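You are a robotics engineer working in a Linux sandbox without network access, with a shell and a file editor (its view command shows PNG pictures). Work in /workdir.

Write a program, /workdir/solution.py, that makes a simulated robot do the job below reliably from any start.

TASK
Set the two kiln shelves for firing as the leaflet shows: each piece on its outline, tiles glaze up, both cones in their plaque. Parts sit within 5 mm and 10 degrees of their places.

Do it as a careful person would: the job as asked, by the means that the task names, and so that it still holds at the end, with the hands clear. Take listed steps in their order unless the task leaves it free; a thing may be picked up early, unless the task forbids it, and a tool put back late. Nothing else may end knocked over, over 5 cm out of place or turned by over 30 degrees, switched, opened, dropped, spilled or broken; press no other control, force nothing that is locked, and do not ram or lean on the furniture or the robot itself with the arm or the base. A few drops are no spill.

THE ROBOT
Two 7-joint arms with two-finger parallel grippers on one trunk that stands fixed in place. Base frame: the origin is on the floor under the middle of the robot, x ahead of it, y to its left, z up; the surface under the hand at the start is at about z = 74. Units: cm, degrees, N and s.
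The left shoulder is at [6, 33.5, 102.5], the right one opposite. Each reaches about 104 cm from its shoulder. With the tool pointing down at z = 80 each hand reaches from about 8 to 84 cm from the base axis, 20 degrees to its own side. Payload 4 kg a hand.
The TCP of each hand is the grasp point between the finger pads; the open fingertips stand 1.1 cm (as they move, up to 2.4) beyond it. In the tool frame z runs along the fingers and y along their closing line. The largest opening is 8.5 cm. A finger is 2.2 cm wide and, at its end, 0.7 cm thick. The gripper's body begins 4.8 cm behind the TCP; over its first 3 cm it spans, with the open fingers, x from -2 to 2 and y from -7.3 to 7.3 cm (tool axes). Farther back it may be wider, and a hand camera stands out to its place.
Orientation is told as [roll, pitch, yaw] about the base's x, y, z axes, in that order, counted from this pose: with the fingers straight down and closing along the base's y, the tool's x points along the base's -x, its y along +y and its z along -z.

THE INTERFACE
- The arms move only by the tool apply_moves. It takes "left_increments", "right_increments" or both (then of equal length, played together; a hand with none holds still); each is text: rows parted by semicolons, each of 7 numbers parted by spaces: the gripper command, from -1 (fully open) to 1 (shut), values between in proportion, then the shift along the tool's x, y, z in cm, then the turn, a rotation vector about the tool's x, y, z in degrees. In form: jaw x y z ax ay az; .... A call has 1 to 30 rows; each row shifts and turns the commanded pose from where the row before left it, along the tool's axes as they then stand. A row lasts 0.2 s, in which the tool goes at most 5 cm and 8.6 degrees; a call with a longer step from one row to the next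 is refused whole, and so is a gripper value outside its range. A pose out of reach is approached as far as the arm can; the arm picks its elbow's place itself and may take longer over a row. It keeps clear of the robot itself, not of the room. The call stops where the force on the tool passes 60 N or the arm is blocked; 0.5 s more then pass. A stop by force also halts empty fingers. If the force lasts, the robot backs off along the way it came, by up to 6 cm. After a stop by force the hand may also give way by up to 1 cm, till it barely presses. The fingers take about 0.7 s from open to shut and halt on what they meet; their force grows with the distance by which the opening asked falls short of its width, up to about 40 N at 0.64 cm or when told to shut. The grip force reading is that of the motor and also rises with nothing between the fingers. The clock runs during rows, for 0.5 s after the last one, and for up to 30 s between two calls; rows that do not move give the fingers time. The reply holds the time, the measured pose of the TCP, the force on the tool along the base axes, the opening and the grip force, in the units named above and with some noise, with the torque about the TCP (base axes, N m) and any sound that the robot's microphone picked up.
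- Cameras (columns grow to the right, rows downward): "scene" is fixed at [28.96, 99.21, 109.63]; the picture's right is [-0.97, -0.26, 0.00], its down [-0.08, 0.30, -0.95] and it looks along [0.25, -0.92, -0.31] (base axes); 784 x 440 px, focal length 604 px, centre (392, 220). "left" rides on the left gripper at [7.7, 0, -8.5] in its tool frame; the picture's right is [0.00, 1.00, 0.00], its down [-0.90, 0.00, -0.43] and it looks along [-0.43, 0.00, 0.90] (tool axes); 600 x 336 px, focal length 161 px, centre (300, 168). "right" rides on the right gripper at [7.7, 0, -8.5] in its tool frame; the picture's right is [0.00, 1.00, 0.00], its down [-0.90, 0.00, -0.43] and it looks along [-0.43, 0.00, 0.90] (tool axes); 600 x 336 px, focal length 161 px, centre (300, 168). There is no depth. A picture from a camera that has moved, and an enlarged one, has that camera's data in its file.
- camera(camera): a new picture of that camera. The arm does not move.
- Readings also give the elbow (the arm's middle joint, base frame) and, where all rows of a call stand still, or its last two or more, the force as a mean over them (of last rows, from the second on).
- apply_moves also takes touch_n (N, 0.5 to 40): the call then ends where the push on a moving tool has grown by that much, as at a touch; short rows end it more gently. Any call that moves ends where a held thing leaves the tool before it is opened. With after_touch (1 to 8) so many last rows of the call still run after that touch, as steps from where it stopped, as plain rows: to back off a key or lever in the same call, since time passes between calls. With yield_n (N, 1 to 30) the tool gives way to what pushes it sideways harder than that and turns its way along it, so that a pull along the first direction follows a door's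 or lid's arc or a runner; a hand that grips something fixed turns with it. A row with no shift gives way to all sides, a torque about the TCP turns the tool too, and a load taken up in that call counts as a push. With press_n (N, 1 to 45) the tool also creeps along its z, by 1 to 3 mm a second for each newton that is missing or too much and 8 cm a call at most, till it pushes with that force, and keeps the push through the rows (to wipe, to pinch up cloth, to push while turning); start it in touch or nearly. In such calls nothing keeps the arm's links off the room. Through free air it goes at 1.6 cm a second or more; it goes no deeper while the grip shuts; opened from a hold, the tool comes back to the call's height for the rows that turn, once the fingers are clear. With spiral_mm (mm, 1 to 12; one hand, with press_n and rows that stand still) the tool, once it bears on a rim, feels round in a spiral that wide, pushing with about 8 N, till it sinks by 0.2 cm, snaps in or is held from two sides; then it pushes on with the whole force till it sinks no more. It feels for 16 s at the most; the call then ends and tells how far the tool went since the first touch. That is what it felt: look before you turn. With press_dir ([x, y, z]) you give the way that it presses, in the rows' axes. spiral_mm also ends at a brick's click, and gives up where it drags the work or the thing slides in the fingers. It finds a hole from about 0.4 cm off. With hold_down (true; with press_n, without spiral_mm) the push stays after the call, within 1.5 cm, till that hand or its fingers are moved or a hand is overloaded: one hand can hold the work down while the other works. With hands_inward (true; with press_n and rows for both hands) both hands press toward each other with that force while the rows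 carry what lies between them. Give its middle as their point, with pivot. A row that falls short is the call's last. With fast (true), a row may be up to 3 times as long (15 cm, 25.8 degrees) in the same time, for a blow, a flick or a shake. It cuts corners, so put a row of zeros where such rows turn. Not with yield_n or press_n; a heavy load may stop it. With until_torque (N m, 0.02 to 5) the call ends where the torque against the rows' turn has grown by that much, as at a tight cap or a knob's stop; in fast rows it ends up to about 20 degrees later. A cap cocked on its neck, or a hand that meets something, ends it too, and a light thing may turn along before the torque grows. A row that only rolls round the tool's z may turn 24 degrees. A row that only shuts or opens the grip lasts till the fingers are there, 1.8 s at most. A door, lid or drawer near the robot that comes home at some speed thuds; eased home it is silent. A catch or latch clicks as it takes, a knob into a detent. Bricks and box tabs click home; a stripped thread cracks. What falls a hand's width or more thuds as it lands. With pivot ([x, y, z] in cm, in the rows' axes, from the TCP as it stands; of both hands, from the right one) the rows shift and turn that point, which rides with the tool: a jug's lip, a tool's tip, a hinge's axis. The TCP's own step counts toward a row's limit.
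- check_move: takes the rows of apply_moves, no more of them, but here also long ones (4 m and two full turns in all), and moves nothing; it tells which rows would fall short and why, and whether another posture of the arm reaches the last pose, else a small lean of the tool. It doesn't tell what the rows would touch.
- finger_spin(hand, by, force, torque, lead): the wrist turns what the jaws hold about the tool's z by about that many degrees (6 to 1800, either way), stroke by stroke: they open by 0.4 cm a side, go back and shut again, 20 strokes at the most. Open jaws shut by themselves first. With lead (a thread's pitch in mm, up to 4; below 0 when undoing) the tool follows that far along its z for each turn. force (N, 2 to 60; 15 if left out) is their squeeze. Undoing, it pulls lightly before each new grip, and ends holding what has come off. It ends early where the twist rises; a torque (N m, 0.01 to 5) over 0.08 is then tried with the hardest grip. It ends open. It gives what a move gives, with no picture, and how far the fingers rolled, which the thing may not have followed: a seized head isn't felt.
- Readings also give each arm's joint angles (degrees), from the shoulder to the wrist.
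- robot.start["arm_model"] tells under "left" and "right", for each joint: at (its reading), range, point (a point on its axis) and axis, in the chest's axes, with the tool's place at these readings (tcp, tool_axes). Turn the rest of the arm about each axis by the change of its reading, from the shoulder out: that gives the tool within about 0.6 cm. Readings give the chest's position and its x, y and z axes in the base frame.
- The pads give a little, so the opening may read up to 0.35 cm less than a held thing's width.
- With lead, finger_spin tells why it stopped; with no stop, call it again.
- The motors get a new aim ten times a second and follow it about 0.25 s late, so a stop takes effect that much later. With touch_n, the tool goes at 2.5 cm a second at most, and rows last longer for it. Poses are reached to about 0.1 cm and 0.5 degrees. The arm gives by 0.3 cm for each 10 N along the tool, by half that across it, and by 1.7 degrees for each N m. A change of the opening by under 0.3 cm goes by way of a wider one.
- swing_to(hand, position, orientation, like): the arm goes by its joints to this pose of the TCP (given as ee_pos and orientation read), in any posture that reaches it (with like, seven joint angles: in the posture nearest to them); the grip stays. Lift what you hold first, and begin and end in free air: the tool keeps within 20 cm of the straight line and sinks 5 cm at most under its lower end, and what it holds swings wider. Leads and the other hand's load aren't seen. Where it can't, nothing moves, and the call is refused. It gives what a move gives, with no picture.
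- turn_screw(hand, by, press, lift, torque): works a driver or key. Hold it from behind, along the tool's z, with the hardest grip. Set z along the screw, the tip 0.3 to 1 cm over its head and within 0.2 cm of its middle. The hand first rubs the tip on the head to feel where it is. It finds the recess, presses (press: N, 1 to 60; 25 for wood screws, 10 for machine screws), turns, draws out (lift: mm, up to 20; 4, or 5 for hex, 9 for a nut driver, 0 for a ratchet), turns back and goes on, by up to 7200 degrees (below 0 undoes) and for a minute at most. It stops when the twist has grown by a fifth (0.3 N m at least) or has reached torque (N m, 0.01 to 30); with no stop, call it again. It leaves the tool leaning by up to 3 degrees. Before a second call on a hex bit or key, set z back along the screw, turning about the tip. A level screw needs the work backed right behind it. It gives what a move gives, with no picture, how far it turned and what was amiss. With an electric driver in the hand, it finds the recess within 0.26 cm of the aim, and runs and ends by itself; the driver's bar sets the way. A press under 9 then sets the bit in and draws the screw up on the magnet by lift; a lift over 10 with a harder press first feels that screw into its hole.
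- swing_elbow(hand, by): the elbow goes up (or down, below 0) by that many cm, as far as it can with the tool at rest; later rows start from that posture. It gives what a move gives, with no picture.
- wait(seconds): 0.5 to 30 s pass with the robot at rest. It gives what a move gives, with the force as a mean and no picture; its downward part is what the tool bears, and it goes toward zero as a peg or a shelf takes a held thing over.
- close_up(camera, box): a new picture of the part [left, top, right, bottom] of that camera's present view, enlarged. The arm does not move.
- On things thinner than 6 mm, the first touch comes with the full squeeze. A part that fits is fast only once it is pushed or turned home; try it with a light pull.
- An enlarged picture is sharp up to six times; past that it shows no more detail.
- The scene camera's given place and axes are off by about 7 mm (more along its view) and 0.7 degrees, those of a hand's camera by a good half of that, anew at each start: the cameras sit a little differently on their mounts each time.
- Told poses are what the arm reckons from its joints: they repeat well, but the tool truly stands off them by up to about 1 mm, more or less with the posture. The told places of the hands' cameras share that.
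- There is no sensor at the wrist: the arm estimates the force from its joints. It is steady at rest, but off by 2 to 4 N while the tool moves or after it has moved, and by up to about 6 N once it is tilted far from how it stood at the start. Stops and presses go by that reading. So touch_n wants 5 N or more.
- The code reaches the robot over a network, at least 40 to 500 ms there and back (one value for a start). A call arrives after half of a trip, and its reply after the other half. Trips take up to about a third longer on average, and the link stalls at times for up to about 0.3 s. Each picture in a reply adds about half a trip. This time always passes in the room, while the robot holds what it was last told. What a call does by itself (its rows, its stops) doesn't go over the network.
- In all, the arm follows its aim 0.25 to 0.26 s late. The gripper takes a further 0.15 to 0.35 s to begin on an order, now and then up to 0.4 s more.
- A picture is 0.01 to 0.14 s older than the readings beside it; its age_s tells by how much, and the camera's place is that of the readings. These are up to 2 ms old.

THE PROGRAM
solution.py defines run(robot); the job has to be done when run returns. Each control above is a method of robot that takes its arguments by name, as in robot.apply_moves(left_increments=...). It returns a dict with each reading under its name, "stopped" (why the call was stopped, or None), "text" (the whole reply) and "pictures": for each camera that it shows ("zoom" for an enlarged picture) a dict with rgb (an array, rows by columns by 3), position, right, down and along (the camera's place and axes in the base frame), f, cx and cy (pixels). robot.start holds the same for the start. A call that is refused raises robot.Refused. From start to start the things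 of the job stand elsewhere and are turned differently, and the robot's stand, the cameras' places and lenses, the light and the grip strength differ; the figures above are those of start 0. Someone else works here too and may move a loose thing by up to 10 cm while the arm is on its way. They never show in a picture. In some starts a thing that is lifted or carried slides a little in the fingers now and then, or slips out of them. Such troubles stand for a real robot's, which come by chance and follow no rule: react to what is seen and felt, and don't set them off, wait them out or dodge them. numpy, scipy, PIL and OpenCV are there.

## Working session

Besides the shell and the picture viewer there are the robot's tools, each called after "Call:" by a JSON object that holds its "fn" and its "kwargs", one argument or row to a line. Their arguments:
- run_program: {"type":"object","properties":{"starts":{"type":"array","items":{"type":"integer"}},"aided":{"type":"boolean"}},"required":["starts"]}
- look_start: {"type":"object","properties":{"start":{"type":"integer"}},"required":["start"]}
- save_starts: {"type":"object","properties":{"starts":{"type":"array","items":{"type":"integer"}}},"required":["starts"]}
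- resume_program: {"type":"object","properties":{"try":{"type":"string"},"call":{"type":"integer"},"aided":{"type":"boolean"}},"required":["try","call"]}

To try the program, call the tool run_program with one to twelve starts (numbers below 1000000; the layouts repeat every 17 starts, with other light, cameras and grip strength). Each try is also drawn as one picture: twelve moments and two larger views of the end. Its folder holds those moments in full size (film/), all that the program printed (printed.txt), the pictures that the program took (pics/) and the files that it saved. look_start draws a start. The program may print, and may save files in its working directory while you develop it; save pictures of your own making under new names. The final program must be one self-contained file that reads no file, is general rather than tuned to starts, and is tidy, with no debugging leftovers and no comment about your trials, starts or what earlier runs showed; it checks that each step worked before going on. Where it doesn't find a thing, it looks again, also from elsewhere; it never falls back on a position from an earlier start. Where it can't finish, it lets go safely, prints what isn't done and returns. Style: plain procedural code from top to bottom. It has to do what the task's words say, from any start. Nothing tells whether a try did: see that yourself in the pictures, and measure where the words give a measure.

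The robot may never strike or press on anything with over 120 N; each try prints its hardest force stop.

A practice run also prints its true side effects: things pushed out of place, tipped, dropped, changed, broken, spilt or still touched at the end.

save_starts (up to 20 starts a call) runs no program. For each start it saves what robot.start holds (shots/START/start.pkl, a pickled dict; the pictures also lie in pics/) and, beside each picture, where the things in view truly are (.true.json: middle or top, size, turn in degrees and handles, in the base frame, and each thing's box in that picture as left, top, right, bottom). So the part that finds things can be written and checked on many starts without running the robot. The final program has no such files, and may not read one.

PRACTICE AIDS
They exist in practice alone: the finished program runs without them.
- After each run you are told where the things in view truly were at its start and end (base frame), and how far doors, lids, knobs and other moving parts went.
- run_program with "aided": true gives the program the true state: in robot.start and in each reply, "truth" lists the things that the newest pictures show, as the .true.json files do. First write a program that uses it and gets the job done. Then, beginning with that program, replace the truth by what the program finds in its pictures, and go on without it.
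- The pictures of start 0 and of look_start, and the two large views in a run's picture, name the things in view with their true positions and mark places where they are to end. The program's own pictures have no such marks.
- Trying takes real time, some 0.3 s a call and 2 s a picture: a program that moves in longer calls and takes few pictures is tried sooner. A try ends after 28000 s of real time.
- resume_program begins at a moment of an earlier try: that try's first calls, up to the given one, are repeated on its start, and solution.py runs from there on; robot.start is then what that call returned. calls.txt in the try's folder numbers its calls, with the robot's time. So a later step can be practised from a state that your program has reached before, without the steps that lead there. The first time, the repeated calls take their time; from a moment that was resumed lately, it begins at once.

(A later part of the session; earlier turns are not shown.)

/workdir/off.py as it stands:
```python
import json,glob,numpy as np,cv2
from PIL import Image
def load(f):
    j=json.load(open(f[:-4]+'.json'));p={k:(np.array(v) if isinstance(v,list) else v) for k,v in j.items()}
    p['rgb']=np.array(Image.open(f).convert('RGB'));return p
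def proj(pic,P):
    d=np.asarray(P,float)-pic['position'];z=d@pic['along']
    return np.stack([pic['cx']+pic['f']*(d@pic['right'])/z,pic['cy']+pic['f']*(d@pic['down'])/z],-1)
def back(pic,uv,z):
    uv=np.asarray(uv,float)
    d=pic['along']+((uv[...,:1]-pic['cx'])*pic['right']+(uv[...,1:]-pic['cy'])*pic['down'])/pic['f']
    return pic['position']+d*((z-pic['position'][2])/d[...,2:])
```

```bash
cd /workdir && cat src/p7_pieces.py
```

```text
# ---------------------------------------------------------------- looking over the table

def survey_views(robot, shift):
    """Pictures of the whole table, from places that differ by the shift."""
    for hand, side in SIDE.items():
        take_turn(robot, hand)
        for x, y, z, pitch in ((44, 13, 24, 5), (63, 13, 21, 38), (66, 42, 21, 38), (44, 42, 24, 5)):
            goal = tool_pose(x + shift / 2, side * (y - shift), TABLE["z"] + z - shift / 3, 3 * shift * side, pitch)
            travel(robot, hand, goal, FULL_GAP) if THINGS else go(robot, hand, goal)
            yield look(robot, hand)


def view_pose(hand, target, distance, turn, pitch):
    """The tool pose from which the camera, turned that far from outward, has the target well in view."""
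    T = tool_pose(0, 0, 0, bearing(target - shoulder(hand)) + turn, pitch)
    return moved(T, target - carry(T @ ARMS[hand]["camera"], [0, -0.2 * distance, distance]))


def nearer_hand(point):
    return min(SIDE, key=lambda hand: norm(point - shoulder(hand)))


def watch(robot, hand, point, distance=21, turn=0):
    """Bring the camera over that point, as nearly so turned as the arm and the room allow."""
    goals = [(view_pose(hand, point, distance + farther, turn + aside, pitch), abs(aside) / 10 + abs(pitch - 12) / 8 + farther)
             for aside, pitch, farther in product((0, 45, -45, 90, -90), (0, 12, 25, 40), (0, 6))]
    goal = min(goals, key=lambda g: g[1] + way_cost(hand, [g[0], g[0]], FULL_GAP))[0]
    take_turn(robot, hand)
    return travel(robot, hand, goal, FULL_GAP)


def calibrate(robot, hand):
    """Learn how the camera sits on the hand, from views of the nearest shelf from several sides."""
    shelf = min(shelves(), key=lambda s: norm(s["T"][:3, 3] - shoulder(hand)))
    take_turn(robot, hand)
    views = []
    for turn, pitch, distance in ((-95, 12, 24), (0, 20, 29), (0, 0, 18), (95, 12, 22)):
        goal = view_pose(hand, shelf["T"][:3, 3] + 2 * UP, distance, turn, pitch)
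        if strain(hand, goal) < np.inf and travel(robot, hand, goal, FULL_GAP):
            views.append(look_closely(robot, hand, shelf["solids"]))
    return len(views) > 2 and fit_mount(views, shelf)


def survey(robot):
    """Find the shelves, the leaflet and the pieces, and calibrate both cameras."""
    for shift in (0, 8, -8):
        views = [sort_colours(view) for view in survey_views(robot, shift)]
        forget(*THINGS)
        for kind, T in (("bottom shelf", find_shelf(views, "bottom shelf", TABLE["z"])), ("leaflet", find_leaflet(views)),
                        ("upper shelf", find_shelf(views, "upper shelf", TABLE["z"] + STAND_HEIGHT))):
            if T is not None:
                remember(kind, T)
        if len(THINGS) == 3 and all(calibrate(robot, hand) for hand in ("left", "right")):
            TABLE["z"] = the("bottom shelf")["T"][2, 3]
            set_pose(the("leaflet"), refine(views, "leaflet", the("leaflet")["T"], reaches=(1.2, 0.8, 0.5, 0.3))[0])
            remember("wall", pose(*the("leaflet")["T"][:3, 3]))
            remember("stand", moved(the("upper shelf")["T"], -STAND_HEIGHT * UP))
            for view in views:
                study(view)
            return True
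    return False


def search(robot, kinds, shift):
    """Look over the table again until another loose piece of these kinds shows."""
    known = sum(len(loose(kind)) for kind in kinds)
    for view in survey_views(robot, shift):
        study(view)
        if sum(len(loose(kind)) for kind in kinds) > known:
            return


def find_again(robot, shelf):
    """Find a shelf that may have been moved, from up to three sides."""
    kind, before, hand, views = shelf["kind"], shelf["T"], nearer_hand(shelf["T"][:3, 3]), []
    for turn, distance in ((0, 34), (60, 30), (-60, 30)):
        watch(robot, hand, before[:3, 3], distance, turn)
        views.append(sort_colours(look(robot, hand)))
        for T in (fit_shelf(views, kind, before, screens_for(shelf)), find_shelf(views, kind, before[2, 3])):
            if T is not None:
                set_pose_with_load(shelf, min(all_turns(kind, T), key=lambda P: apart(P, before)[1]))
                study(views[-1])
                shelf["lost"] = False
                return True
    return False


def shelves_in_place(robot):
    return all(find_again(robot, shelf) for shelf in shelves() if shelf["lost"])


# ---------------------------------------------------------------- picking and putting

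def loose(kind):
    return [piece for piece in all_of(kind) if piece["seat"] is None and not piece["lost"]]


def empty_seats(kinds):
    taken = [(thing["kind"], thing["seat"]) for thing in THINGS if not thing["lost"]]
    return [place for place in seats_of(kinds) if place not in taken]


def seat_poses(kind, seat):
    """The poses in which a piece sits right on that seat. The second cone leans the way of the first."""
    T = the(SEATS[kind][0])["T"] @ SEATS[kind][1][seat]
    if kind != "cone":
        return all_turns(kind, T)
    first = [cone for cone in all_of(kind) if cone["seat"] not in (None, seat) and not cone["lost"]]
    return [P for P in (T, T @ pose(yaw=180)) if all(P[:3, 0] @ cone["T"][:3, 0] > 0 for cone in first)]


def sits(piece, seat, distance, angle):
    errors = [apart(piece["T"], T) for T in seat_poses(piece["kind"], seat)]
    return any(e[0] < distance and e[1] < angle for e in errors)


def holding(hand, grip):
    return -0.6 < ARMS[hand]["gap"] - grip["width"] < 0.4


def rise(robot, hand, by=HOVER):
    T = moved(ARMS[hand]["aim"], by * UP)
    return go(robot, hand, T, T)


def let_go(robot, hand, grip):
    ARMS[hand]["load"] = []
    set_gap(robot, hand, grip["width"] + RELEASE)
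    rise(robot, hand)


def confirm(robot, hand, piece):
    """Look at a piece under the hand. Gives it, measured anew, or one like it that lies there; else None."""
    kind, spot = piece["kind"], piece["T"]
    view = study(look(robot, hand))
    there = [p for p in all_of(kind) if not p["lost"] and apart(p["T"], spot)[0] < 2]
    if there:
        close = look_closely(robot, hand, there[0]["solids"])
        if kind == "cone":
            fits = [refine([close], kind, there[0]["T"] @ pose(yaw=yaw), screens_for(there[0])) for yaw in (0, 90, 180, 270)]
            LOG.append(("cone turns", [round(f[1], 2) for f in fits]))
            set_pose(there[0], max(fits, key=lambda fit: fit[1])[0])
        if measure(close, there[0]) or measure(view, there[0]):
            return there[0], view
    forget(*there, piece)
    return None, view


def pick(robot, plan, goals):
    """Look at the piece from close above and take it. Gives the plan by which it is held, or None."""
    for _ in range(4):
        hand = plan["hand"]
        take_turn(robot, hand)
        hover = moved(plan["piece"]["T"] @ plan["grip"]["G"], HOVER * UP)
        if not travel(robot, hand, hover, plan["grip"]["width"] + 1.4):
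            return None
        piece = confirm(robot, hand, plan["piece"])[0]
        plan = piece and best_plan([piece], goals)
        if not plan or plan["blockers"] or any(shelf["lost"] for shelf in shelves()):
            return None
        grip = plan["grip"]
        target = piece["T"] @ grip["G"]
        if plan["hand"] == hand and np.all(apart(moved(target, HOVER * UP), hover) < (1.5, 12)):
            break
    else:
        return None
    arm = ARMS[hand]
    arm["asked"] = grip["width"] + plan["opening"]
    over = moved(target, HOVER * UP)
    go(robot, hand, over, over, moved(target, 1.5 * UP), target, target, touch_n=10)
    if apart(arm["at"], target)[0] < 0.35:
        set_gap(robot, hand, grip["width"] - 1.2)
        if holding(hand, grip):
            forget(piece)
            arm["load"] = placed(inv(grip["G"]), FORMS[piece["kind"]]["solids"])
            return plan
    print(f"The {piece['kind']} was not where the fingers closed; looking again.")
    let_go(robot, hand, grip)
    return None


def pose_in_hand(view, kind, G):
    """Where the held piece really is, given how it was last held; None if it is not seen in the fingers."""
    tips = ARMS[view["hand"]]["at"] @ pose(z=2)
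    expected = ARMS[view["hand"]]["at"] @ inv(G)

    def fit(x, z, turn, spread):
        slid = tips @ pose(x - 0.6 * z, 0, z, pitch=turn) @ inv(tips) @ expected
        T, share = refine([view], kind, slid, spread=spread, frame=tips, reaches=(0.25, 0.2, 0.12, 0.1))
        return T, share, share + closeness(view, kind, T) - apart(T, expected) @ [0.08, 0.012]

    T, share, score = fit(0, 0, 0, (0.4, 0.15, 0.05, 0.2, 0.3, 0.5))
    if score < 1.7:
        slides = [fit(x, z, turn, (0.8, 0.15, 0.08, 0.3, 0.5 + abs(turn), 0.5))
                  for x, z, turn in product((0, 0.35, -0.35, 0.7, -0.7, 1.1), (0, 0.5, 1), (0, 5, -5, 14, -14))]
        T, share, _ = max([(T, share, score + 0.25), *slides], key=lambda fit: fit[2])
        LOG.append(("gain", round(max(s[2] for s in slides) - score, 2)))
    LOG.append(("in hand " + kind, untwist(inv(tips) @ T @ inv(expected) @ tips).round(2), round(share, 2), round(score, 2)))
    return T if share > 0.4 else None


def line_up(robot, hand, kind, G, support, seat):
    """Steer the held piece to just over its seat, a pose on the support. Gives how it is held, or None."""
    arm, fine = ARMS[hand], support["kind"] == "plaque"
    for _ in range(5):
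        close = look_closely(robot, hand, placed(arm["at"], arm["load"]) + support["solids"] * fine)
        T = pose_in_hand(close, kind, G)
        if T is None:
            return None
        G = inv(T) @ arm["at"]
        arm["load"] = placed(inv(G), FORMS[kind]["solids"])
        if support["solids"] and not measure(close if fine else look(robot, hand), support, placed(arm["at"], arm["load"])):
            support["lost"] = True
            return None
        over = moved(support["T"] @ seat @ G, APPROACH * UP)
        if np.all(apart(over, arm["at"]) < (0.4, 4)):
            return G
        if not go(robot, hand, over, over):
            return None


def lower(robot, hand, target):
    """Lower the held piece gently, making good on the way what the arm is off. Tells how much too high it stops."""
    arm = ARMS[hand]
    if go(robot, hand, *[moved(target, 1.2 * UP)] * 2):
        arm["aim"] = arm["at"]
        go(robot, hand, *(moved(target, height * UP) for height in (1.1, 0.5, 0.2, 0, 0)), touch_n=8)
    LOG.append(("lowered to", (ARMS[hand]["at"][:3, 3] - target[:3, 3]).round(2)))
    return arm["at"][2, 3] - target[2, 3]


def put(robot, plan, support=None):
    """Carry the held piece to its goal and set it down. Gives the piece, if it was let go there."""
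    hand, kind, grip, G = plan["hand"], plan["piece"]["kind"], plan["grip"], plan["grip"]["G"]
    support = support or {"kind": "table", "T": np.eye(4), "solids": []}
    seat = inv(support["T"]) @ plan["goal"]
    for _ in range(3):
        arrived = travel(robot, hand, moved(support["T"] @ seat @ G, APPROACH * UP))
        G = line_up(robot, hand, kind, G, support, seat) if arrived and holding(hand, grip) else None
        if G is None or not holding(hand, grip):
            break
        if lower(robot, hand, support["T"] @ seat @ G) < 0.55:
            piece = remember(kind, support["T"] @ seat, range=np.inf)
            let_go(robot, hand, grip)
            return piece
    if holding(hand, grip):
        set_aside_held(robot, plan)
    else:
        print(f"The {kind} slipped out of the fingers; looking for it.")
        let_go(robot, hand, grip)
        study(look(robot, hand))


def set_aside_held(robot, plan):
    """Put what the hand holds down on the bare table."""
    hand, grip, piece = plan["hand"], plan["grip"], plan["piece"]
    goals = [(cost + arm_cost(hand, T @ grip["G"]) + room_at(piece, T, grip, RELEASE, True)[0], k, T)
             for k, (T, cost) in enumerate([*free_spots(piece), (piece["T"], 5)])]
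    goal = min(goals)[2]
    travel(robot, hand, moved(goal @ grip["G"], 2 * UP))
    go(robot, hand, goal @ grip["G"], touch_n=8)
    let_go(robot, hand, grip)
    remember(piece["kind"], goal, range=np.inf)


def tow(robot, piece, hand):
    """Look at the piece, set the fingers down behind it or round it, and draw it along the table."""
    watch(robot, hand, piece["T"][:3, 3])
    piece = confirm(robot, hand, piece)[0]
    plan = piece and plan_tow(piece)
    if not plan or plan["blockers"]:
        return
    hand, start, pull = plan["hand"], plan["start"], plan["pull"]
    take_turn(robot, hand)
    if travel(robot, hand, moved(start, HOVER * UP), plan["gap"]) and go(robot, hand, start, start, touch_n=10):
        set_gap(robot, hand, plan["shut"])
        go(robot, hand, moved(start, pull), touch_n=15)
        set_gap(robot, hand, plan["gap"])
        back = -0.7 * pull / norm(pull) * (plan["shut"] == plan["gap"])
        set_pose(piece, moved(plan["end"], (ARMS[hand]["at"] - start)[:3, 3] * [1, 1, 0] - pull + back))
        go(robot, hand, moved(ARMS[hand]["aim"], back))
    rise(robot, hand)
    watch(robot, hand, piece["T"][:3, 3])
    confirm(robot, hand, piece)


def clear_way(robot, plan, depth=0):
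    blocker = plan["blockers"][0]
    return depth < 3 and shift_aside(robot, blocker, free_spots(blocker, plan["sites"]), depth + 1)


def shift_aside(robot, piece, goals, depth=0):
    """Move a loose piece to one of these goals on the table, or else tow it. Tells whether anything was tried."""
    plan = best_plan([piece], goals) or plan_tow(piece)
    if not plan:
        return False
    if plan["blockers"]:
        return clear_way(robot, plan, depth)
    if "pull" in plan:
        tow(robot, piece, plan["hand"])
        return True
    plan = pick(robot, plan, goals)
    piece = plan and put(robot, plan)
    if piece:
        confirm(robot, plan["hand"], piece)
    return True


def relay(robot, piece, goals):
    """Bring a piece that no hand can take straight to its seat to a spot from where one can."""
    ways = [(hand, grip["G"], grip["cost"] + arm_cost(hand, goal @ grip["G"]) + room_at(piece, goal, grip, RELEASE, True)[0])
            for grip, hand, (goal, _) in product(grips(piece["kind"]), SIDE, goals) if grip["cost"] < 3]
    spots = [(T, cost + min(arm_cost(hand, T @ G) + onward for hand, G, onward in ways)) for T, cost in free_spots(piece)]
    spots = [(T, cost) for T, cost in spots if cost < np.inf]
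    return bool(spots) and shift_aside(robot, piece, spots)


def check_seat(robot, hand, piece, seat):
    """Measure a piece against what it lies on, and give it the seat if it sits right."""
    piece, view = confirm(robot, hand, piece)
    if piece and measure(view, the(SEATS[piece["kind"]][0])):
        LOG.append(("seat", piece["kind"], seat, np.min([apart(piece["T"], T) for T in seat_poses(piece["kind"], seat)], axis=0).round(2)))
        piece["seat"] = seat if sits(piece, seat, 0.3, 5) else None
    if piece:
        piece["checked"] = True


def review(robot, piece, seat):
    """Go and see whether this piece sits right on that seat."""
    hand = nearer_hand(piece["T"][:3, 3])
    watch(robot, hand, piece["T"][:3, 3])
    check_seat(robot, hand, piece, seat)


def plan_seat(kind, seat):
    """The goals of a seat, the pieces that may go there, and the best plan for it."""
    goals = [(T, 0) for T in seat_poses(kind, seat)]
    pieces = [p for p in loose(kind) if apart(p["T"], goals[0][0])[0] < 3] or loose(kind)
    return goals, pieces, best_plan(pieces, goals)


def fill_seat(robot, kind, seat):
    """One attempt at getting a piece onto this seat. Tells whether there was anything to try."""
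    goals, pieces, plan = plan_seat(kind, seat)
    if sits(pieces[0], seat, 0.6, 10) and "checked" not in pieces[0]:
        review(robot, pieces[0], seat)
        return True
    if not plan:
        return any(relay(robot, piece, goals) for piece in pieces)
    if plan["blockers"]:
        return clear_way(robot, plan)
    plan = pick(robot, plan, goals)
    piece = plan and put(robot, plan, the(SEATS[kind][0]))
    if piece:
        check_seat(robot, plan["hand"], piece, seat)
    return True


def awkward(kind):
    """Whether the next piece of this kind cannot go straight to its seat."""
    plan = loose(kind) and empty_seats([kind]) and plan_seat(*empty_seats([kind])[0])[2]
    return not plan or bool(plan["blockers"])


def fill_next(robot, kinds):
    """One attempt at one of the empty seats of these kinds. Tells whether there was anything to try."""
    return any(loose(kind) and fill_seat(robot, kind, seat) for kind, seat in empty_seats(sorted(kinds, key=awkward)))


def inspect(robot, shelf, kinds):
    """Look at a shelf from two sides. What does not sit right on it any more loses its seat."""
    hand, views = nearer_hand(shelf["T"][:3, 3]), []
    for turn in (-45, 45):
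        watch(robot, hand, shelf["T"][:3, 3] + 3 * UP, 25, turn)
        study(look(robot, hand))
        views.append(look_closely(robot, hand, shelf["solids"] + solids_of(t for t in THINGS if t["kind"] in kinds)))
    set_pose_with_load(shelf, refine_finely(views, shelf["kind"], shelf["T"], screens_for(shelf))[0])
    for piece in [p for kind in kinds for p in all_of(kind) if p["seat"] is not None]:
        T, share = refine_finely(views, piece["kind"], piece["T"], screens_for(piece))
        set_pose(piece, T)
        LOG.append(("inspect", piece["kind"], piece["seat"], round(share, 2), piece["lost"], np.min([apart(T, P) for P in seat_poses(piece["kind"], piece["seat"])], axis=0).round(2)))
        if share < 0.4 or piece["lost"] or not sits(piece, piece["seat"], 0.4, 7.5):
            piece["seat"] = None
            piece.pop("checked", None)
```

```bash
cd /workdir && cat src/p6_plan.py src/p8_shelf.py src/p9_run.py; cat src/dev.py 2>/dev/null || cat dev.py
```

```text
# ---------------------------------------------------------------- choosing how to move a piece

HOVER = 6.5
APPROACH = 1.8
RELEASE = 0.6


@lru_cache(None)
def grips(kind):
    """The ways to hold a piece: the tool's pose in its frame, the width held, and a cost."""
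    form, found = FORMS[kind], []
    for (facing, width), pitch, offset in product(form["holds"], (0, 12, 22, 32, 45, -12, -22, -32), form["slack"]):
        lean = np.sin(np.radians(pitch))
        tip = heading(facing) * (offset + 0.6 * lean) + (form["bite"] + 1.1 * abs(lean)) * UP
        cost = max(pitch / 8, -pitch / 5) + abs(offset) + 3 * (width - form["holds"][0][1])
        found.append({"G": tool_pose(*tip, facing, pitch) @ pose(z=-fingertip(width)), "width": width, "cost": cost})
    return found


def all_turns(kind, T):
    turns = FORMS[kind]["turns"]
    return [T @ pose(yaw=360 * k / turns) for k in range(turns)]


def crowding(gaps, things):
    """A cost for these gaps, and the loose pieces that would first have to be moved away."""
    blockers = [thing for thing, gap in zip(things, gaps) if gap < 0.3]
    if any(thing["kind"] not in PIECES or thing["seat"] is not None for thing in blockers):
        return np.inf, []
    return 8 * np.max(1 - gaps[gaps >= 0.3], initial=0) + 30 * len(blockers), blockers


def room_at(piece, T, grip, opening, arriving):
    """The crowding of the hand, opened by that much, at the piece's pose T; if arriving, of the piece too."""
    body = placed(T, FORMS[piece["kind"]]["solids"])
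    fingers = hand_at(T @ grip["G"], grip["width"] + opening)
    floor, lowest = levels(body)[0], levels(fingers)[0]
    if lowest < floor + 0.1:
        return np.inf, []
    things = [t for t in others(piece, *load_on(piece)) if levels(t["solids"])[1] > floor + 0.3
              and not (t["kind"] == SEATS[piece["kind"]][0] and levels(t["solids"])[1] < lowest and floor > t["T"][2, 3] + 0.2)]
    return crowding(gaps_to(fingers + body * arriving, things), things)


def arm_cost(hand, T):
    return (strain(hand, T) + strain(hand, moved(T, HOVER * UP))) / 2


def best_plan(pieces, goals):
    """The cheapest way for one hand to bring one of the pieces to one of the goals (pose, cost), or None."""
    kind, options = pieces[0]["kind"], []
    for (g, grip), hand in product(enumerate(grips(kind)), SIDE):
        puts = [(cost + arm_cost(hand, goal @ grip["G"]), k) for k, (goal, cost) in enumerate(goals)]
        for p, piece in enumerate(pieces):
            pick = piece["T"] @ grip["G"]
            way = apart(ARMS[hand]["aim"], moved(pick, HOVER * UP))
            cost = grip["cost"] + arm_cost(hand, pick) + min(way @ [0.3, 0.1], 2) + way[0] / 50
            options += [(cost + put + norm(goals[k][0][:3, 3] - pick[:3, 3]) / 20, hand, p, g, k) for put, k in puts]

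    @lru_cache(None)
    def picking(p, g):
        rooms = [(*room_at(pieces[p], pieces[p]["T"], grips(kind)[g], o, False), o) for o in (1.4, RELEASE)]
        return min(rooms, key=lambda room: room[0] - 2 * room[2])

    @lru_cache(None)
    def putting(p, g, k):
        return room_at(pieces[p], goals[k][0], grips(kind)[g], RELEASE, True)

    best, least = None, np.inf
    for cost, hand, p, g, k in sorted(options):
        if cost >= least:
            break
        (near, blockers, opening), (far, more) = picking(p, g), putting(p, g, k)
        if cost + near + far < least:
            least = cost + near + far
            best = {"hand": hand, "piece": pieces[p], "grip": grips(kind)[g], "opening": opening,
                    "goal": goals[k][0], "blockers": blockers + more, "cost": least,
                    "sites": [pieces[p]["T"][:3, 3], goals[k][0][:3, 3]]}
    return best


def free_spots(piece, shunned=()):
    """Goals on the bare table that both hands reach, away from the shunned points."""
    spots = np.array(list(product(range(34, 72, 3), range(-42, 43, 3), [TABLE["z"] + 0.5])))
    gaps = np.min([(spots @ s["planes"][:, :3].T + s["planes"][:, 3]).max(axis=1)
                   for thing in others(piece) for s in thing["bulk"]], axis=0) - radius_of(piece["kind"])
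    costs = np.maximum(0, 7 - gaps) * 1.5 + np.maximum(0, np.max([norm(spots - shoulder(h), axis=1) for h in SIDE], axis=0) - 68) / 3
    costs += np.where(gaps > 2, 0, np.inf)
    for point in shunned:
        costs += np.maximum(0, 20 - norm((spots - point)[:, :2], axis=1)) * 2
    goals = []
    while len(goals) < 48 and costs.min() < np.inf:
        spot = spots[costs.argmin()]
        goals += [(pose(*spot[:2], TABLE["z"], yaw), costs.min()) for yaw in range(0, 360, 30)]
        costs[norm(spots - spot, axis=1) < 12] = np.inf
    return goals


def rakes(kind):
    """The ways to set fingertips down behind a side of a flat piece."""
    for (a, b), pitch, camera in product(ring(FORMS[kind].get("foot", [])), (5, 18, 30, 42), (1, -1)):
        side, gap, (cos, sin, _) = bearing(a + b), np.clip(norm(b - a) / 2 - 1, 0.3, 4), heading(pitch)
        tip = (a + b) / 2 + heading(side) * (0.7 + 0.75 * sin / cos + 1.1 * cos) + (0.25 + 1.1 * sin) * UP
        yield {"G": tool_pose(*tip, side + 90 - 90 * camera, camera * pitch) @ pose(z=-fingertip(gap)),
               "gap": gap, "shut": gap, "way": side + 180, "swerves": (0, 20, -20), "turn": np.eye(4), "cost": 0}


def pinches(kind):
    """The grips set on askew, so that the piece may turn as the fingers shut."""
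    for grip, askew in product(grips(kind), (14, -14, 26, -26, 38, -38, 48, -48)):
        spot, (cos, sin, _) = pose(*grip["G"][:2, 3]), heading(abs(askew))
        gap = min((grip["width"] + 2.2 * sin) / cos, 2 * radius_of(kind)) + 0.8
        turn = spot @ pose(yaw=askew) @ inv(spot)
        if gap < FULL_GAP:
            yield {"G": turn @ grip["G"], "gap": gap, "shut": grip["width"] - 1, "way": None, "swerves": (0, 35, -35),
                   "turn": turn, "cost": abs(askew) / 3 + grip["cost"] / 3}


def grip_cost(piece, T):
    """What the easiest grip on the piece would cost at this pose. Out of reach, nearer counts as better."""
    least = min(norm((T[:3, 3] - shoulder(hand))[:2]) for hand in SIDE) - 40
    least = least if least > 33 else np.inf
    costs = [(grip["cost"] + min(arm_cost(hand, T @ grip["G"]) for hand in SIDE), k)
             for k, grip in enumerate(grips(piece["kind"])) if grip["cost"] < 4.5]
    for cost, k in sorted(costs):
        if cost < least:
            least = min(least, cost + room_at(piece, T, grips(piece["kind"])[k], RELEASE, False)[0])
    return least


def plan_tow(piece):
    """How to draw a piece that no hand can lift along the table to where one can, or None."""
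    kind, options = piece["kind"], []
    above = [t for t in others(piece) if levels(t["solids"])[1] > piece["T"][2, 3] + 0.3]
    for hold, hand in product([*rakes(kind), *pinches(kind)], SIDE):
        start = piece["T"] @ hold["G"]
        cost = hold["cost"] + arm_cost(hand, start)
        if cost < np.inf and crowding(gaps_to(hand_at(start, hold["gap"]), above), above)[0] < np.inf:
            way = bearing(shoulder(hand) - start[:3, 3]) if hold["way"] is None else bearing(piece["T"][:, 0]) + hold["way"]
            for swerve, length in product(hold["swerves"], (4, 7, 10, 14, 18)):
                pull = heading(way + swerve) * length
                end = moved(piece["T"] @ hold["turn"], pull)
                options.append({**hold, "hand": hand, "start": start, "pull": pull, "end": end,
                                "sites": [start[:3, 3], end[:3, 3]],
                                "cost": cost + arm_cost(hand, moved(start, pull)) + abs(length - 7) / 3 + abs(swerve) / 10})
    best, least = None, np.inf
    for plan in sorted(options, key=lambda plan: plan["cost"])[:300]:
        if plan["cost"] + 3 < least and abs(floor_at(plan["end"][:3, 3]) - plan["end"][2, 3]) < 0.3:
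            cost = plan["cost"] + grip_cost(piece, plan["end"])
            if cost < least:
                body = hand_at(plan["start"], plan["gap"]) + piece["solids"] + placed(piece["T"] @ plan["turn"], FORMS[kind]["solids"])
                near, blockers = crowding(gaps_to([solid(s["corners"], s["corners"] + plan["pull"]) for s in body], above), above)
                if cost + near < least:
                    best, least = {**plan, "blockers": blockers}, cost + near
    return best
# ---------------------------------------------------------------- the upper shelf, pressed between both hands

STANDOFF = 0.7
SQUEEZE = 1.3
SHELF_LIFT = 3.2


def shelf_holds():
    """The ways to set parted fingers against a side of the shelf. Leaning, they reach a little under it."""
    length, width, _ = FORMS["upper shelf"]["size"]
    fingers = [(5, 0, 1.9), (5, 0, 1.2), (2.5, 0, 1.9), (2.5, 0, 1.2), *product([4], (9, -9), [1.7]), *product([2.5], (19, -19), [1.6])]
    for side, lean, camera, (gap, roll, depth) in product((0, 90, 180, 270), (12, 7, 2), (1, -1), fingers):
        edge = heading(side) * (width if side % 180 else length) / 2
        G = tool_pose(*edge, side + 90 + 90 * camera, camera * lean) @ pose(roll=roll)
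        cost = (12 - lean) / 2 + (camera < 0) + 4 * (1.9 - depth) + (5 - gap) + abs(roll) / 8 + 2 * bool(side % 180)
        yield {"side": side, "camera": camera, "gap": gap, "cost": cost,
               "G": G @ pose(-1.1 * camera, 0, depth - fingertip(gap))}


def held_at(S, hold, inward=0.0):
    return S @ moved(hold["G"], -inward * heading(hold["side"]))


def glide(A, B, rows):
    step = untwist(inv(A) @ B)
    return [A @ twist(step * s * s * (3 - 2 * s)) for s in np.arange(1, rows + 1) / rows]


def shelf_stops(start, goal):
    high = goal[2, 3] + SHELF_LIFT
    return [start, moved(start, (high - start[2, 3]) * UP), moved(goal, SHELF_LIFT * UP), goal]


def arm_line(hand, T):
    wrist, elbow = raised_elbow(hand, T)
    joints = [shoulder(hand), elbow, wrist, T[:3, 3] - 12 * T[:3, 2]]
    return np.vstack([np.linspace(a, b, 10) for a, b in zip(joints, joints[1:])])


def hand_options(hand, route, things):
    """The holds with which this hand can follow the shelf along the route."""
    for hold in shelf_holds():
        poses = [held_at(S, hold) for S in route]
        cost = hold["cost"] + max(strain(hand, T) for T in poses)
        if cost < np.inf:
            spots = [*poses[::3], poses[-1], *(held_at(S, hold, -STANDOFF) for S in (route[0], route[-1]))]
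            near, blockers = crowding(gaps_to([s for T in spots for s in hand_at(T, hold["gap"])], things), things)
            if near < np.inf:
                yield {**hold, "cost": cost + near, "blockers": blockers, "arm": np.array([arm_line(hand, T) for T in poses])}


def plan_shelf(shelf, refused):
    """The cheapest goal and pair of holds by which both hands can carry the shelf onto the props, or None."""
    plans = []
    for g, goal in enumerate(seat_poses("upper shelf", 0)):
        stops = shelf_stops(shelf["T"], goal)
        route = [*stops[:2], *glide(*stops[1:3], 8), goal]
        plans += [{"goal": goal, "left": a, "right": b, "cost": a["cost"] + b["cost"],
                   "blockers": a["blockers"] + b["blockers"],
                   "name": (g, a["side"], a["camera"], b["camera"])}
                  for a, b in product(*(hand_options(hand, route, others(shelf)) for hand in SIDE))
                  if abs(a["side"] - b["side"]) == 180]
    best, least = None, np.inf
    for plan in sorted(plans, key=lambda p: p["cost"]):
        if plan["cost"] >= least:
            break
        between = norm(plan["left"]["arm"][:, :, None] - plan["right"]["arm"][:, None], axis=3).min()
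        cost = plan["cost"] + 2 * max(0, 18 - between) + 10 * refused.count(plan["name"])
        if between > 11 and cost < least and distances(*(hand_at(plan[h]["G"], plan[h]["gap"]) for h in SIDE)).min() > 2:
            sites = [held_at(S, plan[hand])[:3, 3] for S in (shelf["T"], plan["goal"]) for hand in SIDE]
            best, least = {**plan, "sites": sites, "between": between}, cost
    return best


def go_both(robot, goals, rows=5):
    return play(robot, {hand: glide(ARMS[hand]["aim"], T, rows) + [T] for hand, T in goals.items()})


def shelf_paths(stops):
    """Both hands' rows for taking what is between them through these poses."""
    path = [S for A, B in zip(stops, stops[1:]) for S in glide(A, B, int(np.clip(apart(A, B) @ [0.7, 0.2], 8, 45)))]
    return {hand: [S @ inv(stops[0]) @ arm["aim"] for S in path] for hand, arm in ARMS.items()}


def see_shelf(robot, shelf):
    """Look at the shelf with both hands. Tells whether it is about where it was thought to be."""
    views = [look(robot, hand) for hand in SIDE]
    T, share = refine_widely(views, "upper shelf", shelf["T"], (1, 1, 0.5, 2, 2, 3))
    LOG.append(("see shelf", untwist(inv(shelf["T"]) @ T).round(2), round(share, 2)))
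    if share > 0.5:
        set_pose(shelf, T)
    return share > 0.5


def move_shelf(robot, shelf, aim):
    """Take the held shelf to that pose. Tells whether the arms got there."""
    held = inv(ARMS["left"]["aim"]) @ shelf["T"]
    arrived = play(robot, shelf_paths([shelf["T"], aim]))
    set_pose(shelf, ARMS["left"]["aim"] @ held)
    return arrived


def open_hands(robot, plan, shelf):
    """Ease the pressure on both sides alike, so that the shelf stays put, then step away and up."""
    go_both(robot, {hand: arm["at"] for hand, arm in ARMS.items()})
    go_both(robot, {hand: moved(arm["aim"], STANDOFF * shelf["T"][:3, :3] @ heading(plan[hand]["side"]))
                    for hand, arm in ARMS.items()})
    go_both(robot, {hand: moved(arm["aim"], HOVER * UP) for hand, arm in ARMS.items()})


def reach_shelf(robot, shelf, plan):
    """Bring both hands over their holds. Tells whether the shelf and the room round it are still as planned."""
    before = shelf["T"]
    for hand in SIDE:
        park(robot, hand)
    for hand in sorted(SIDE, key=lambda h: -held_at(before, plan[h])[0, 3]):
        lift_elbow(robot, hand)
        if not travel(robot, hand, moved(held_at(before, plan[hand], -STANDOFF), (HOVER + 1) * UP), plan[hand]["gap"]):
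            return False
    for hand in SIDE:
        study(look(robot, hand))
    shelf["lost"] = not see_shelf(robot, shelf)
    beside = [s for hand in SIDE for s in hand_at(held_at(shelf["T"], plan[hand], -STANDOFF), plan[hand]["gap"])]
    return not any(s["lost"] for s in shelves()) and gaps_to(beside, others(shelf)).min() > 0.15


def press_shelf(robot, shelf, plan):
    """Lower both hands beside the shelf and press on it. Tells whether it is held and the arms can carry it."""
    for hand in SIDE:
        beside = held_at(shelf["T"], plan[hand], -STANDOFF)
        over = moved(beside, HOVER * UP)
        if not go(robot, hand, over, over, beside, beside, touch_n=10):
            return False
    go_both(robot, {hand: held_at(shelf["T"], plan[hand], SQUEEZE) for hand in SIDE}, 8)
    pressure = np.mean([ARMS[hand]["force"] @ shelf["T"][:3, :3] @ heading(plan[hand]["side"]) for hand in SIDE])
    paths = shelf_paths(shelf_stops(shelf["T"], plan["goal"]))
    report = robot.check_move(**{hand + "_increments": rows_text(hand, path[::-3][::-1]) for hand, path in paths.items()})
    LOG.append(("pressure", pressure, report["text"]))
    return pressure > 10 and "every row is in reach" in report["text"]


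def carry_shelf(robot, shelf, plan):
    """Carry the held shelf onto the props, looking at it on the way. If it does not follow, take it back."""
    stops = shelf_stops(shelf["T"], plan["goal"])
    for k, aim in enumerate([stops[1], stops[2], moved(stops[3], UP)]):
        if not (move_shelf(robot, shelf, aim) and see_shelf(robot, shelf) and np.all(apart(shelf["T"], aim) < (1.5, 8))):
            for back in stops[k::-1]:
                move_shelf(robot, shelf, back)
            return
    move_shelf(robot, shelf, moved(stops[3], -0.3 * UP))
    set_pose(shelf, stops[3])


def set_upper_shelf(robot):
    """Get the upper shelf onto the props. Tells whether it sits right."""
    shelf, refused = the("upper shelf"), []
    for _ in range(10):
        plan = shelves_in_place(robot) and plan_shelf(shelf, refused)
        if not plan:
            return False
        if plan["blockers"]:
            refused += [] if clear_way(robot, plan) else [plan["name"]]
            continue
        if reach_shelf(robot, shelf, plan):
            if press_shelf(robot, shelf, plan):
                carry_shelf(robot, shelf, plan)
            open_hands(robot, plan, shelf)
            shelf["lost"] = not see_shelf(robot, shelf)
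            if not shelf["lost"] and sits(shelf, 0, 0.3, 2):
                set_pose(shelf, pose(*shelf["T"][:2, 3], plan["goal"][2, 3], bearing(shelf["T"][:, 0])))
                shelf["seat"] = 0
                return True
        refused.append(plan["name"])
    return False


# ---------------------------------------------------------------- the job

def load_shelf(robot, name, steps):
    """Seat the kinds of pieces step by step, until a last look finds them all in place."""
    kinds, shifts = [kind for step in steps for kind in step], [8, -8, 0, 8]
    for _ in range(4 * len(seats_of(kinds)) + 20):
        if not shelves_in_place(robot):
            break
        step = next((step for step in steps if empty_seats(step)), None)
        doubted = [piece for kind in kinds for piece in all_of(kind) if piece["lost"] and piece["seat"] is not None]
        if doubted:
            review(robot, doubted[0], doubted[0]["seat"])
        elif not step:
            inspect(robot, the(name), kinds)
            if not empty_seats(kinds):
                return True
        elif not fill_next(robot, step):
            if not shifts:
                break
            search(robot, step, shifts.pop(0))
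    return False


def run(robot):
    take_readings(robot.start)
    for hand, arm in ARMS.items():
        arm["aim"] = arm["at"]
        arm["first view"] = make_view(hand, robot.start["pictures"][hand])
    done = (survey(robot) and load_shelf(robot, "bottom shelf", [["hexagon"], ["prop"]]) and set_upper_shelf(robot)
            and load_shelf(robot, "upper shelf", [["plaque"], ["liner", "oblong"], ["cone"]]))
    for hand in SIDE:
        park(robot, hand)
    missing = ", ".join(kind for kind, _ in empty_seats(SEATS))
    print("Both shelves are set." if done else f"Not done. Not in place: {missing}.")


# ================= development wrapper
import pickle, time, traceback, copy
_out = open('log.txt', 'w')
def _p(*a):
    print(*a, file=_out); _out.flush()
class _Log:
    def append(self, x): _p('   ', *x)
LOG = _Log()
_N = [0]
class _Robot:
    def __init__(s, r): s.r = r; s.start = r.start; s.Refused = r.Refused
    def __getattr__(s, k):
        def f(**kw):
            _N[0] += 1
            if _N[0] > 650: raise SystemExit('call cap')
            if k in ('camera', 'close_up'):
                pickle.dump(dict(ARMS={h: {q: v for q, v in a.items() if q != 'first view'} for h, a in ARMS.items()}, TABLE=TABLE, hand=kw['camera'],
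                                 THINGS=[{q: v for q, v in t.items() if q not in ('solids', 'bulk')} for t in THINGS]), open('st%03d.pkl' % _N[0], 'wb'))
            r = getattr(s.r, k)(**kw)
            extra = [l for l in r['text'].split('\n') if not l.startswith(('left_', 'right_', 'chest', 'clock')) and 'allow' not in l] if k not in ('camera', 'close_up') else ''
            hs = [h for h in SIDE if h + '_increments' in kw and k == 'apply_moves']
            _p(_N[0], k, kw.get('camera', ''), r.get('clock', ''), *['%s n%d %s %s gap %.2f F%s j%s' % (h, kw[h + '_increments'].count(';') + 1, r[h + '_ee_pos'], r[h + '_orientation'], r[h + '_finger_gap'], r[h + '_contact_force'], [round(q) for q in r[h + '_joint angles']]) for h in hs], r['stopped'] or '', extra or '')
            if r.get('truth'): pickle.dump(r['truth'], open('tr%03d.pkl' % _N[0], 'wb'))
            return r
        return f
_print = print
def print(*a, **k):
    _print(*a, **k)
    if 'file' not in k: _print('>>>', *a, file=_out)
def _show():
    _p('THINGS', '; '.join('%s %s %d%s%s' % (t['kind'], t['T'][:3, 3].round(1), bearing(t['T'][:, 0]), ' LOST' * bool(t['lost']), '' if t['seat'] is None else ' s%d' % t['seat']) for t in THINGS))
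def _trace(name, after=None):
    g = globals()[name]
    def f(*a, **k):
        t = time.process_time(); r = g(*a, **k)
        if after: after(r, a, time.process_time() - t)
        return r
    globals()[name] = f
_trace('best_plan', lambda r, a, t: _p('  plan %.2fs' % t, a[0][0]['kind'], len(a[0]), r and (r['hand'], r['piece']['T'][:3, 3].round(1).tolist(), tool_numbers(r['grip']['G']).round(1).tolist(), r['opening'], r['goal'][:3, 3].round(1).tolist(), round(r['cost'], 1), [b['kind'] for b in r['blockers']])))
_trace('survey', lambda r, a, t: (_show(), _p('mounts', [untwist(m['mount']).round(2) for m in ARMS.values()], TABLE)))
_trace('plan_shelf', lambda r, a, t: _p('  shelf plan %.2fs' % t, r and (r['name'], round(r['cost'], 1), round(r['between'], 1), [(r[h]['side'], r[h]['gap'], tool_numbers(r[h]['G']).round(1).tolist(), [b['kind'] for b in r[h]['blockers']]) for h in SIDE])))
_trace('plan_tow', lambda r, a, t: _p('  rake plan %.2fs' % t, r and (r['hand'], tool_numbers(r['start']).round(1).tolist(), r['pull'].round(1).tolist(), round(r['gap'], 1), round(r['shut'], 1), round(r['cost'], 1), [b['kind'] for b in r['blockers']])))
_trace('load_shelf', lambda r, a, t: _show())
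_run = run
def run(robot):
    t = time.time()
    try: _run(_Robot(robot))
    finally:
        _show(); _p('real', time.time() - t, 'cpu', time.process_time())
def _resume(robot, folder, n):
    s = pickle.load(open(f'/workdir/runs/{folder}/st{n:03d}.pkl', 'rb')); TABLE.update(s['TABLE'])
    for h in SIDE:
        ARMS[h].update(s['ARMS'][h]); ARMS[h]['first view'] = {'hand': h, 'f': s.get('f', {}).get(h, 161), 'centre': np.array([299.5, 167.5]), 'image': np.zeros((336, 600, 3))}
    for t in s['THINGS']: remember(t.pop('kind'), t.pop('T'), **t)
```

```bash
cd /workdir && cat offl.py | head -60; cat lg.sh sm.sh; ls -d runs/02* ; grep -n -B12 -A8 -m2 "in hand" runs/028_start27/log.txt | cut -c1-220
```

```text
import re,glob,json,pickle,sys,time
exec(''.join(open(f).read() for f in sorted(glob.glob('/workdir/src/p*.py'))))
from off import load
from PIL import Image
np.set_printoptions(suppress=True,linewidth=200)
def fview(f,hand=None,gap=8.5,pic=None):
    p=pic or load(f);hand=hand or ('left' if 'left' in f else 'right')
    T=np.eye(4);T[:3]=np.c_[Rotation.from_matrix(np.c_[p['right'],p['down'],p['along']]).as_matrix(),p['position']]
    for h,a in ARMS.items(): a['at']=T@inv(CAMERA) if h==hand else pose(0,SIDE[h]*200,200);a['gap']=gap
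    v=make_view(hand,p);v['rgb']=p['rgb'];return v
COL={'hexagon':(255,120,200),'prop':(255,255,0),'cone':(255,128,0),'plaque':(160,40,20),'liner':(140,60,255),'oblong':(0,220,0)}
def draw(v,things=None,scale=1.5,masks=False):
    im=(v['rgb'] if 'rgb' in v else v['image'].astype(np.uint8)).copy()
    if masks:
        im//=3
        im[v['colours']['table']]=(40,40,90);im[v['colours']['pale']]=(200,200,200)
        for k,c in COL.items(): im[v['colours'][k]]=c
    im=cv2.resize(im,None,fx=scale,fy=scale,interpolation=cv2.INTER_NEAREST if masks else cv2.INTER_CUBIC)
    for t in (THINGS if things is None else things):
        f=FORMS[t['kind']];T=t['T']
        P=carry(T,f['points']) if len(f['points']) else carry(T,dots(ring(f['solids'][0]['corners'][:4]),0.5)[0])
        if len(f['points']): P=P[~hidden(eye(v)[:3,3],P,placed(T,f['solids']),-0.02)]
        P=P[in_sight(v,P)]
        for p in project(v,P): cv2.circle(im,tuple((((p+.5)*scale-.5)*16).astype(int)),10,(0,255,255) if t.get('lost') else (255,0,0),-1,cv2.LINE_AA,4)
    return im
def sheet(ims,cols=2,out='my/m.png'):
    ims=list(ims)+[np.zeros_like(ims[0])]*(-len(ims)%cols)
    Image.fromarray(np.vstack([np.hstack(ims[i:i+cols]) for i in range(0,len(ims),cols)])).save(out)
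def show():
    for t in THINGS: print(t['kind'],t['T'][:3,3].round(1),round(bearing(t['T'][:,0])),'LOST' if t.get('lost') else '',end='; ')
    print()
def state(d,n):
    s=pickle.load(open(f'{d}/st{n:03d}.pkl','rb'));THINGS.clear();TABLE.update(s['TABLE'])
    for h in SIDE: ARMS[h].update(s['ARMS'][h])
    for t in s['THINGS']: remember(t.pop('kind'),t.pop('T'),**t)
    num=lambda q:int(re.findall(r'\d+',q.split('/')[-1])[0]);sts=sorted(map(num,glob.glob(f'{d}/st*.pkl')))
    f=sorted([q for q in glob.glob(f'{d}/pics/*.png') if '/000_' not in q],key=num)[sts.index(n)-len(sts)];p=load(f);v=make_view(s['hand'],p);v['rgb']=p['rgb'];return v
def crop(v,things,P,w=150,size=600,masks=False):
    k=size/w;im=draw(v,things,k,masks);u,r=(project(v,np.array(P))*k).astype(int)
    im=np.pad(im,((size,size),(size,size),(0,0)));h=size//2
    return im[r+size-h:r+size+h,u+size-h:u+size+h]
def load_pose(arm,kind):
    c=arm['load'][0]['corners'];f=FORMS[kind]['solids'][0]['corners'];k=min(len(c),len(f));c=c[:k];f=f[:k]
    R=Rotation.align_vectors(c-c.mean(0),f-f.mean(0))[0].as_matrix();Gi=np.eye(4);Gi[:3,:3]=R;Gi[:3,3]=c.mean(0)-R@f.mean(0)
    return arm['at']@Gi
def dots8(segments,spacing):
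    P=[a+(b-a)*(k+1)/9 for a,b in segments for k in range(8)];W=[(b-a)/norm(b-a) for a,b in segments for k in range(8)]
    return np.array(P).reshape(-1,3),np.array(W).reshape(-1,3)
def pfit(items,fn,p0,sp,reaches=(.25,.2,.12,.1,.08),ps=(.2,.2,.03,3)):
    """items: (view,T,screens); every view gets its own small offset"""
    global dots
    old=dots;dots=dots8
    p0=np.array(p0,float);n=len(p0);x=np.zeros(n+4*len(items))
    P=lambda y,i:items[i][1]@pose(*y[n+4*i:n+4*i+4])
    for reach in reaches:
        f=fn(*(p0+x[:n]));found=[find_edges(it[0],f,P(x,i),reach,it[2]) for i,it in enumerate(items)]
        w=np.concatenate([e['weight'] for e in found if e])
        def res(y):
            f=fn(*(p0+y[:n]));return np.concatenate([misses([{**e,'points':f['points'][e['seen']]}],P(y,i)) for i,e in enumerate(found) if e])
        x=solve(res,w,x,list(sp)+list(ps)*len(items),reach/2)
#!/bin/bash
# compact log view: lg.sh folder [from] [to]
grep -vE '^    (prop|cone|hexagon|plaque|liner|oblong) \[' runs/$1/log.txt | sed -E 's/np\.float64//g; s/apply_moves +//; s/ j\[[^]]*\]//g' | awk -v a=${2:-0} -v b=${3:-99999} '/^[0-9]/{n=$1} n+0>=a && n+0<=b' | cut -c1-${4:-170}
#!/bin/bash
# summary of a run folder
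for d in "$@"; do f=runs/$d/log.txt; echo "== $d $(tail -1 $f | cut -c1-40)"
sed 's/np.float64//g' $f | awk '/^[0-9]/{n=$1} /^>>>|shelf plan|rake plan|pressure|shelf lost|stopped in|out of reach/{print n": "substr($0,1,170); next} /^    seat/{gsub(/[][]/,""); if ($4>0.24||$5>4) print n": "$0} /^    inspect/{gsub(/[][]/,""); if ($6>0.3||$7>4||$4<0.55||$5=="True") print n": "$0} /lowered to/{gsub(/[][]/,""); if ($5>0.25) print n": "$0} /in hand/{gsub(/[][]/,""); if ($4>0.45||$4<-0.45||$8>3||$8<-3||$10<0.55) print n": "$0}'
done
runs/020_start0
runs/021_start18
runs/021_start20
runs/022_start21
runs/023_start38
runs/024_start19
runs/025_start22
runs/026_start23
runs/027_start19
runs/028_start24
runs/028_start25
runs/028_start26
runs/028_start27
72-39 apply_moves  95.0 right n23 [58.65, -37.44, 82.62] [-0.3, -0.1, 169.9] gap 6.52 F[-0.7, 0.1, -0.3] j[8, 44, 22, 87, -19, 53, 10]  
73-40 camera right   
74-    measure prop [ 68.38 -22.36  73.91] [0.25 1.32 0.97]
75-    measure hexagon [ 63.46 -50.57  73.91] [0.18 0.09 0.8 ]
76-    measure hexagon [ 58.86 -37.34  73.91] [0.19 0.23 0.8 ]
77-41 close_up right   
78-    measure hexagon [ 58.87 -37.34  73.91] [0.01 0.01 0.82]
79-  plan 0.06s hexagon 1 ('right', [58.9, -37.3, 73.9], [0.0, 0.0, 2.3, -60.0, -0.0, 0.0], 1.4, [47.6, -15.7, 76.1], np.float64(1.3), [])
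80-42 apply_moves  100.4 right n6 [58.88, -37.39, 76.19] [0.2, -0.1, 169.9] gap 6.52 F[0.0, 0.0, -0.3] j[7, 50, 20, 89, -21, 45, 11]  
81-43 apply_moves  102.3 right n3 [58.89, -37.4, 76.23] [0.2, -0.1, 169.9] gap 5.08 F[-0.4, 0.1, 0.7] j[7, 50, 20, 89, -21, 45, 11]  
82-44 apply_moves  105.8 right n13 [47.53, -15.73, 80.23] [-0.2, 0.3, -128.3] gap 5.08 F[-1.1, -0.3, -0.7] j[26, 37, 5, 105, -6, 38, 34]  
83-45 close_up right   
84:    in hand hexagon [ 0.01 -0.01  0.02 -0.    0.04  0.04] 1.0 1.96
85-46 camera right   
86-    measure bottom shelf [ 48.06 -12.45  73.91] [0.04 0.02 1.  ]
87-47 apply_moves  108.1 right n2 [47.58, -15.73, 79.61] [0.0, -0.2, -128.4] gap 5.08 F[0.0, -0.2, 0.0] j[26, 38, 5, 104, -5, 38, 34]  
88-48 apply_moves  110.1 right n5 [47.57, -15.82, 78.42] [0.0, -0.1, -128.0] gap 5.08 F[-0.4, -0.2, 0.9] j[26, 39, 5, 105, -5, 36, 34]  
89-    lowered to [-0.01 -0.05 -0.02]
90-49 apply_moves  112.0 right n3 [47.56, -15.82, 78.42] [0.0, -0.1, -127.9] gap 5.69 F[-0.3, 0.4, -0.2] j[26, 39, 5, 105, -5, 36, 35]  
91-50 apply_moves  113.5 right n3 [47.52, -15.83, 84.99] [0.0, -0.1, -127.9] gap 5.69 F[-0.1, -0.1, 0.0] j[27, 32, 7, 102, -5, 46, 34]  
92-51 camera right   
--
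101-54 camera right   
102-    measure hexagon [ 48.04 -41.41  73.91] [0.04 0.45 0.8 ]
103-    measure hexagon [ 40.06 -32.49  73.91] [0.23 1.46 0.81]
104-    plaque [  8.1 -62.5  73.9] [1.   0.97 0.04 0.  ]
105-    cone [ 16.9 -65.9  73.9] [0.   0.   0.36 0.08]
106-55 close_up right   
107-    measure hexagon [ 48.07 -41.43  73.91] [0.03 0.96 0.9 ]
108-  plan 0.06s hexagon 1 ('right', [48.1, -41.4, 73.9], [0.0, 0.0, 2.3, -60.0, -0.0, 0.0], 1.4, [48.5, -9.1, 76.1], np.float64(1.7), [])
109-56 apply_moves  125.3 right n6 [48.07, -41.43, 76.2] [0.0, 0.2, 144.3] gap 6.48 F[-0.4, -0.3, -0.3] j[5, 42, 24, 111, -29, 33, 3]  
110-57 apply_moves  127.3 right n3 [48.09, -41.43, 76.23] [0.0, 0.2, 144.3] gap 5.11 F[-0.1, -0.1, 0.7] j[5, 42, 24, 111, -29, 33, 3]  
111-58 apply_moves  131.7 right n17 [48.54, -9.09, 80.31] [-0.1, 0.3, -128.3] gap 5.11 F[-1.2, -1.2, -0.1] j[33, 41, 6, 97, -6, 42, 28]  
112-59 close_up right   
113:    in hand hexagon [ 0.07 -0.    0.01 -0.    0.02  0.01] 0.94 1.82
114-60 camera right   
115-    measure bottom shelf [ 47.99 -12.4   73.91] [0.09 0.   0.99]
116-61 apply_moves  134.0 right n2 [48.44, -9.19, 79.74] [-0.1, 0.3, -128.4] gap 5.11 F[-0.7, -0.9, 0.2] j[33, 41, 6, 97, -6, 42, 28]  
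117-62 apply_moves  135.8 right n5 [48.47, -9.11, 78.46] [0.1, -0.1, -128.4] gap 5.11 F[0.6, -0.3, 0.8] j[33, 43, 6, 98, -6, 40, 28]  
118-    lowered to [0.03 0.04 0.02]
119-63 apply_moves  137.7 right n3 [48.43, -9.11, 78.43] [0.1, -0.1, -127.9] gap 5.69 F[-0.3, 0.1, -0.7] j[33, 43, 6, 98, -6, 40, 28]  
120-64 apply_moves  139.2 right n3 [48.48, -9.18, 84.95] [0.1, 0.0, -127.9] gap 5.69 F[-0.8, -0.5, 0.7] j[33, 36, 6, 95, -5, 49, 27]  
121-65 camera right   
```

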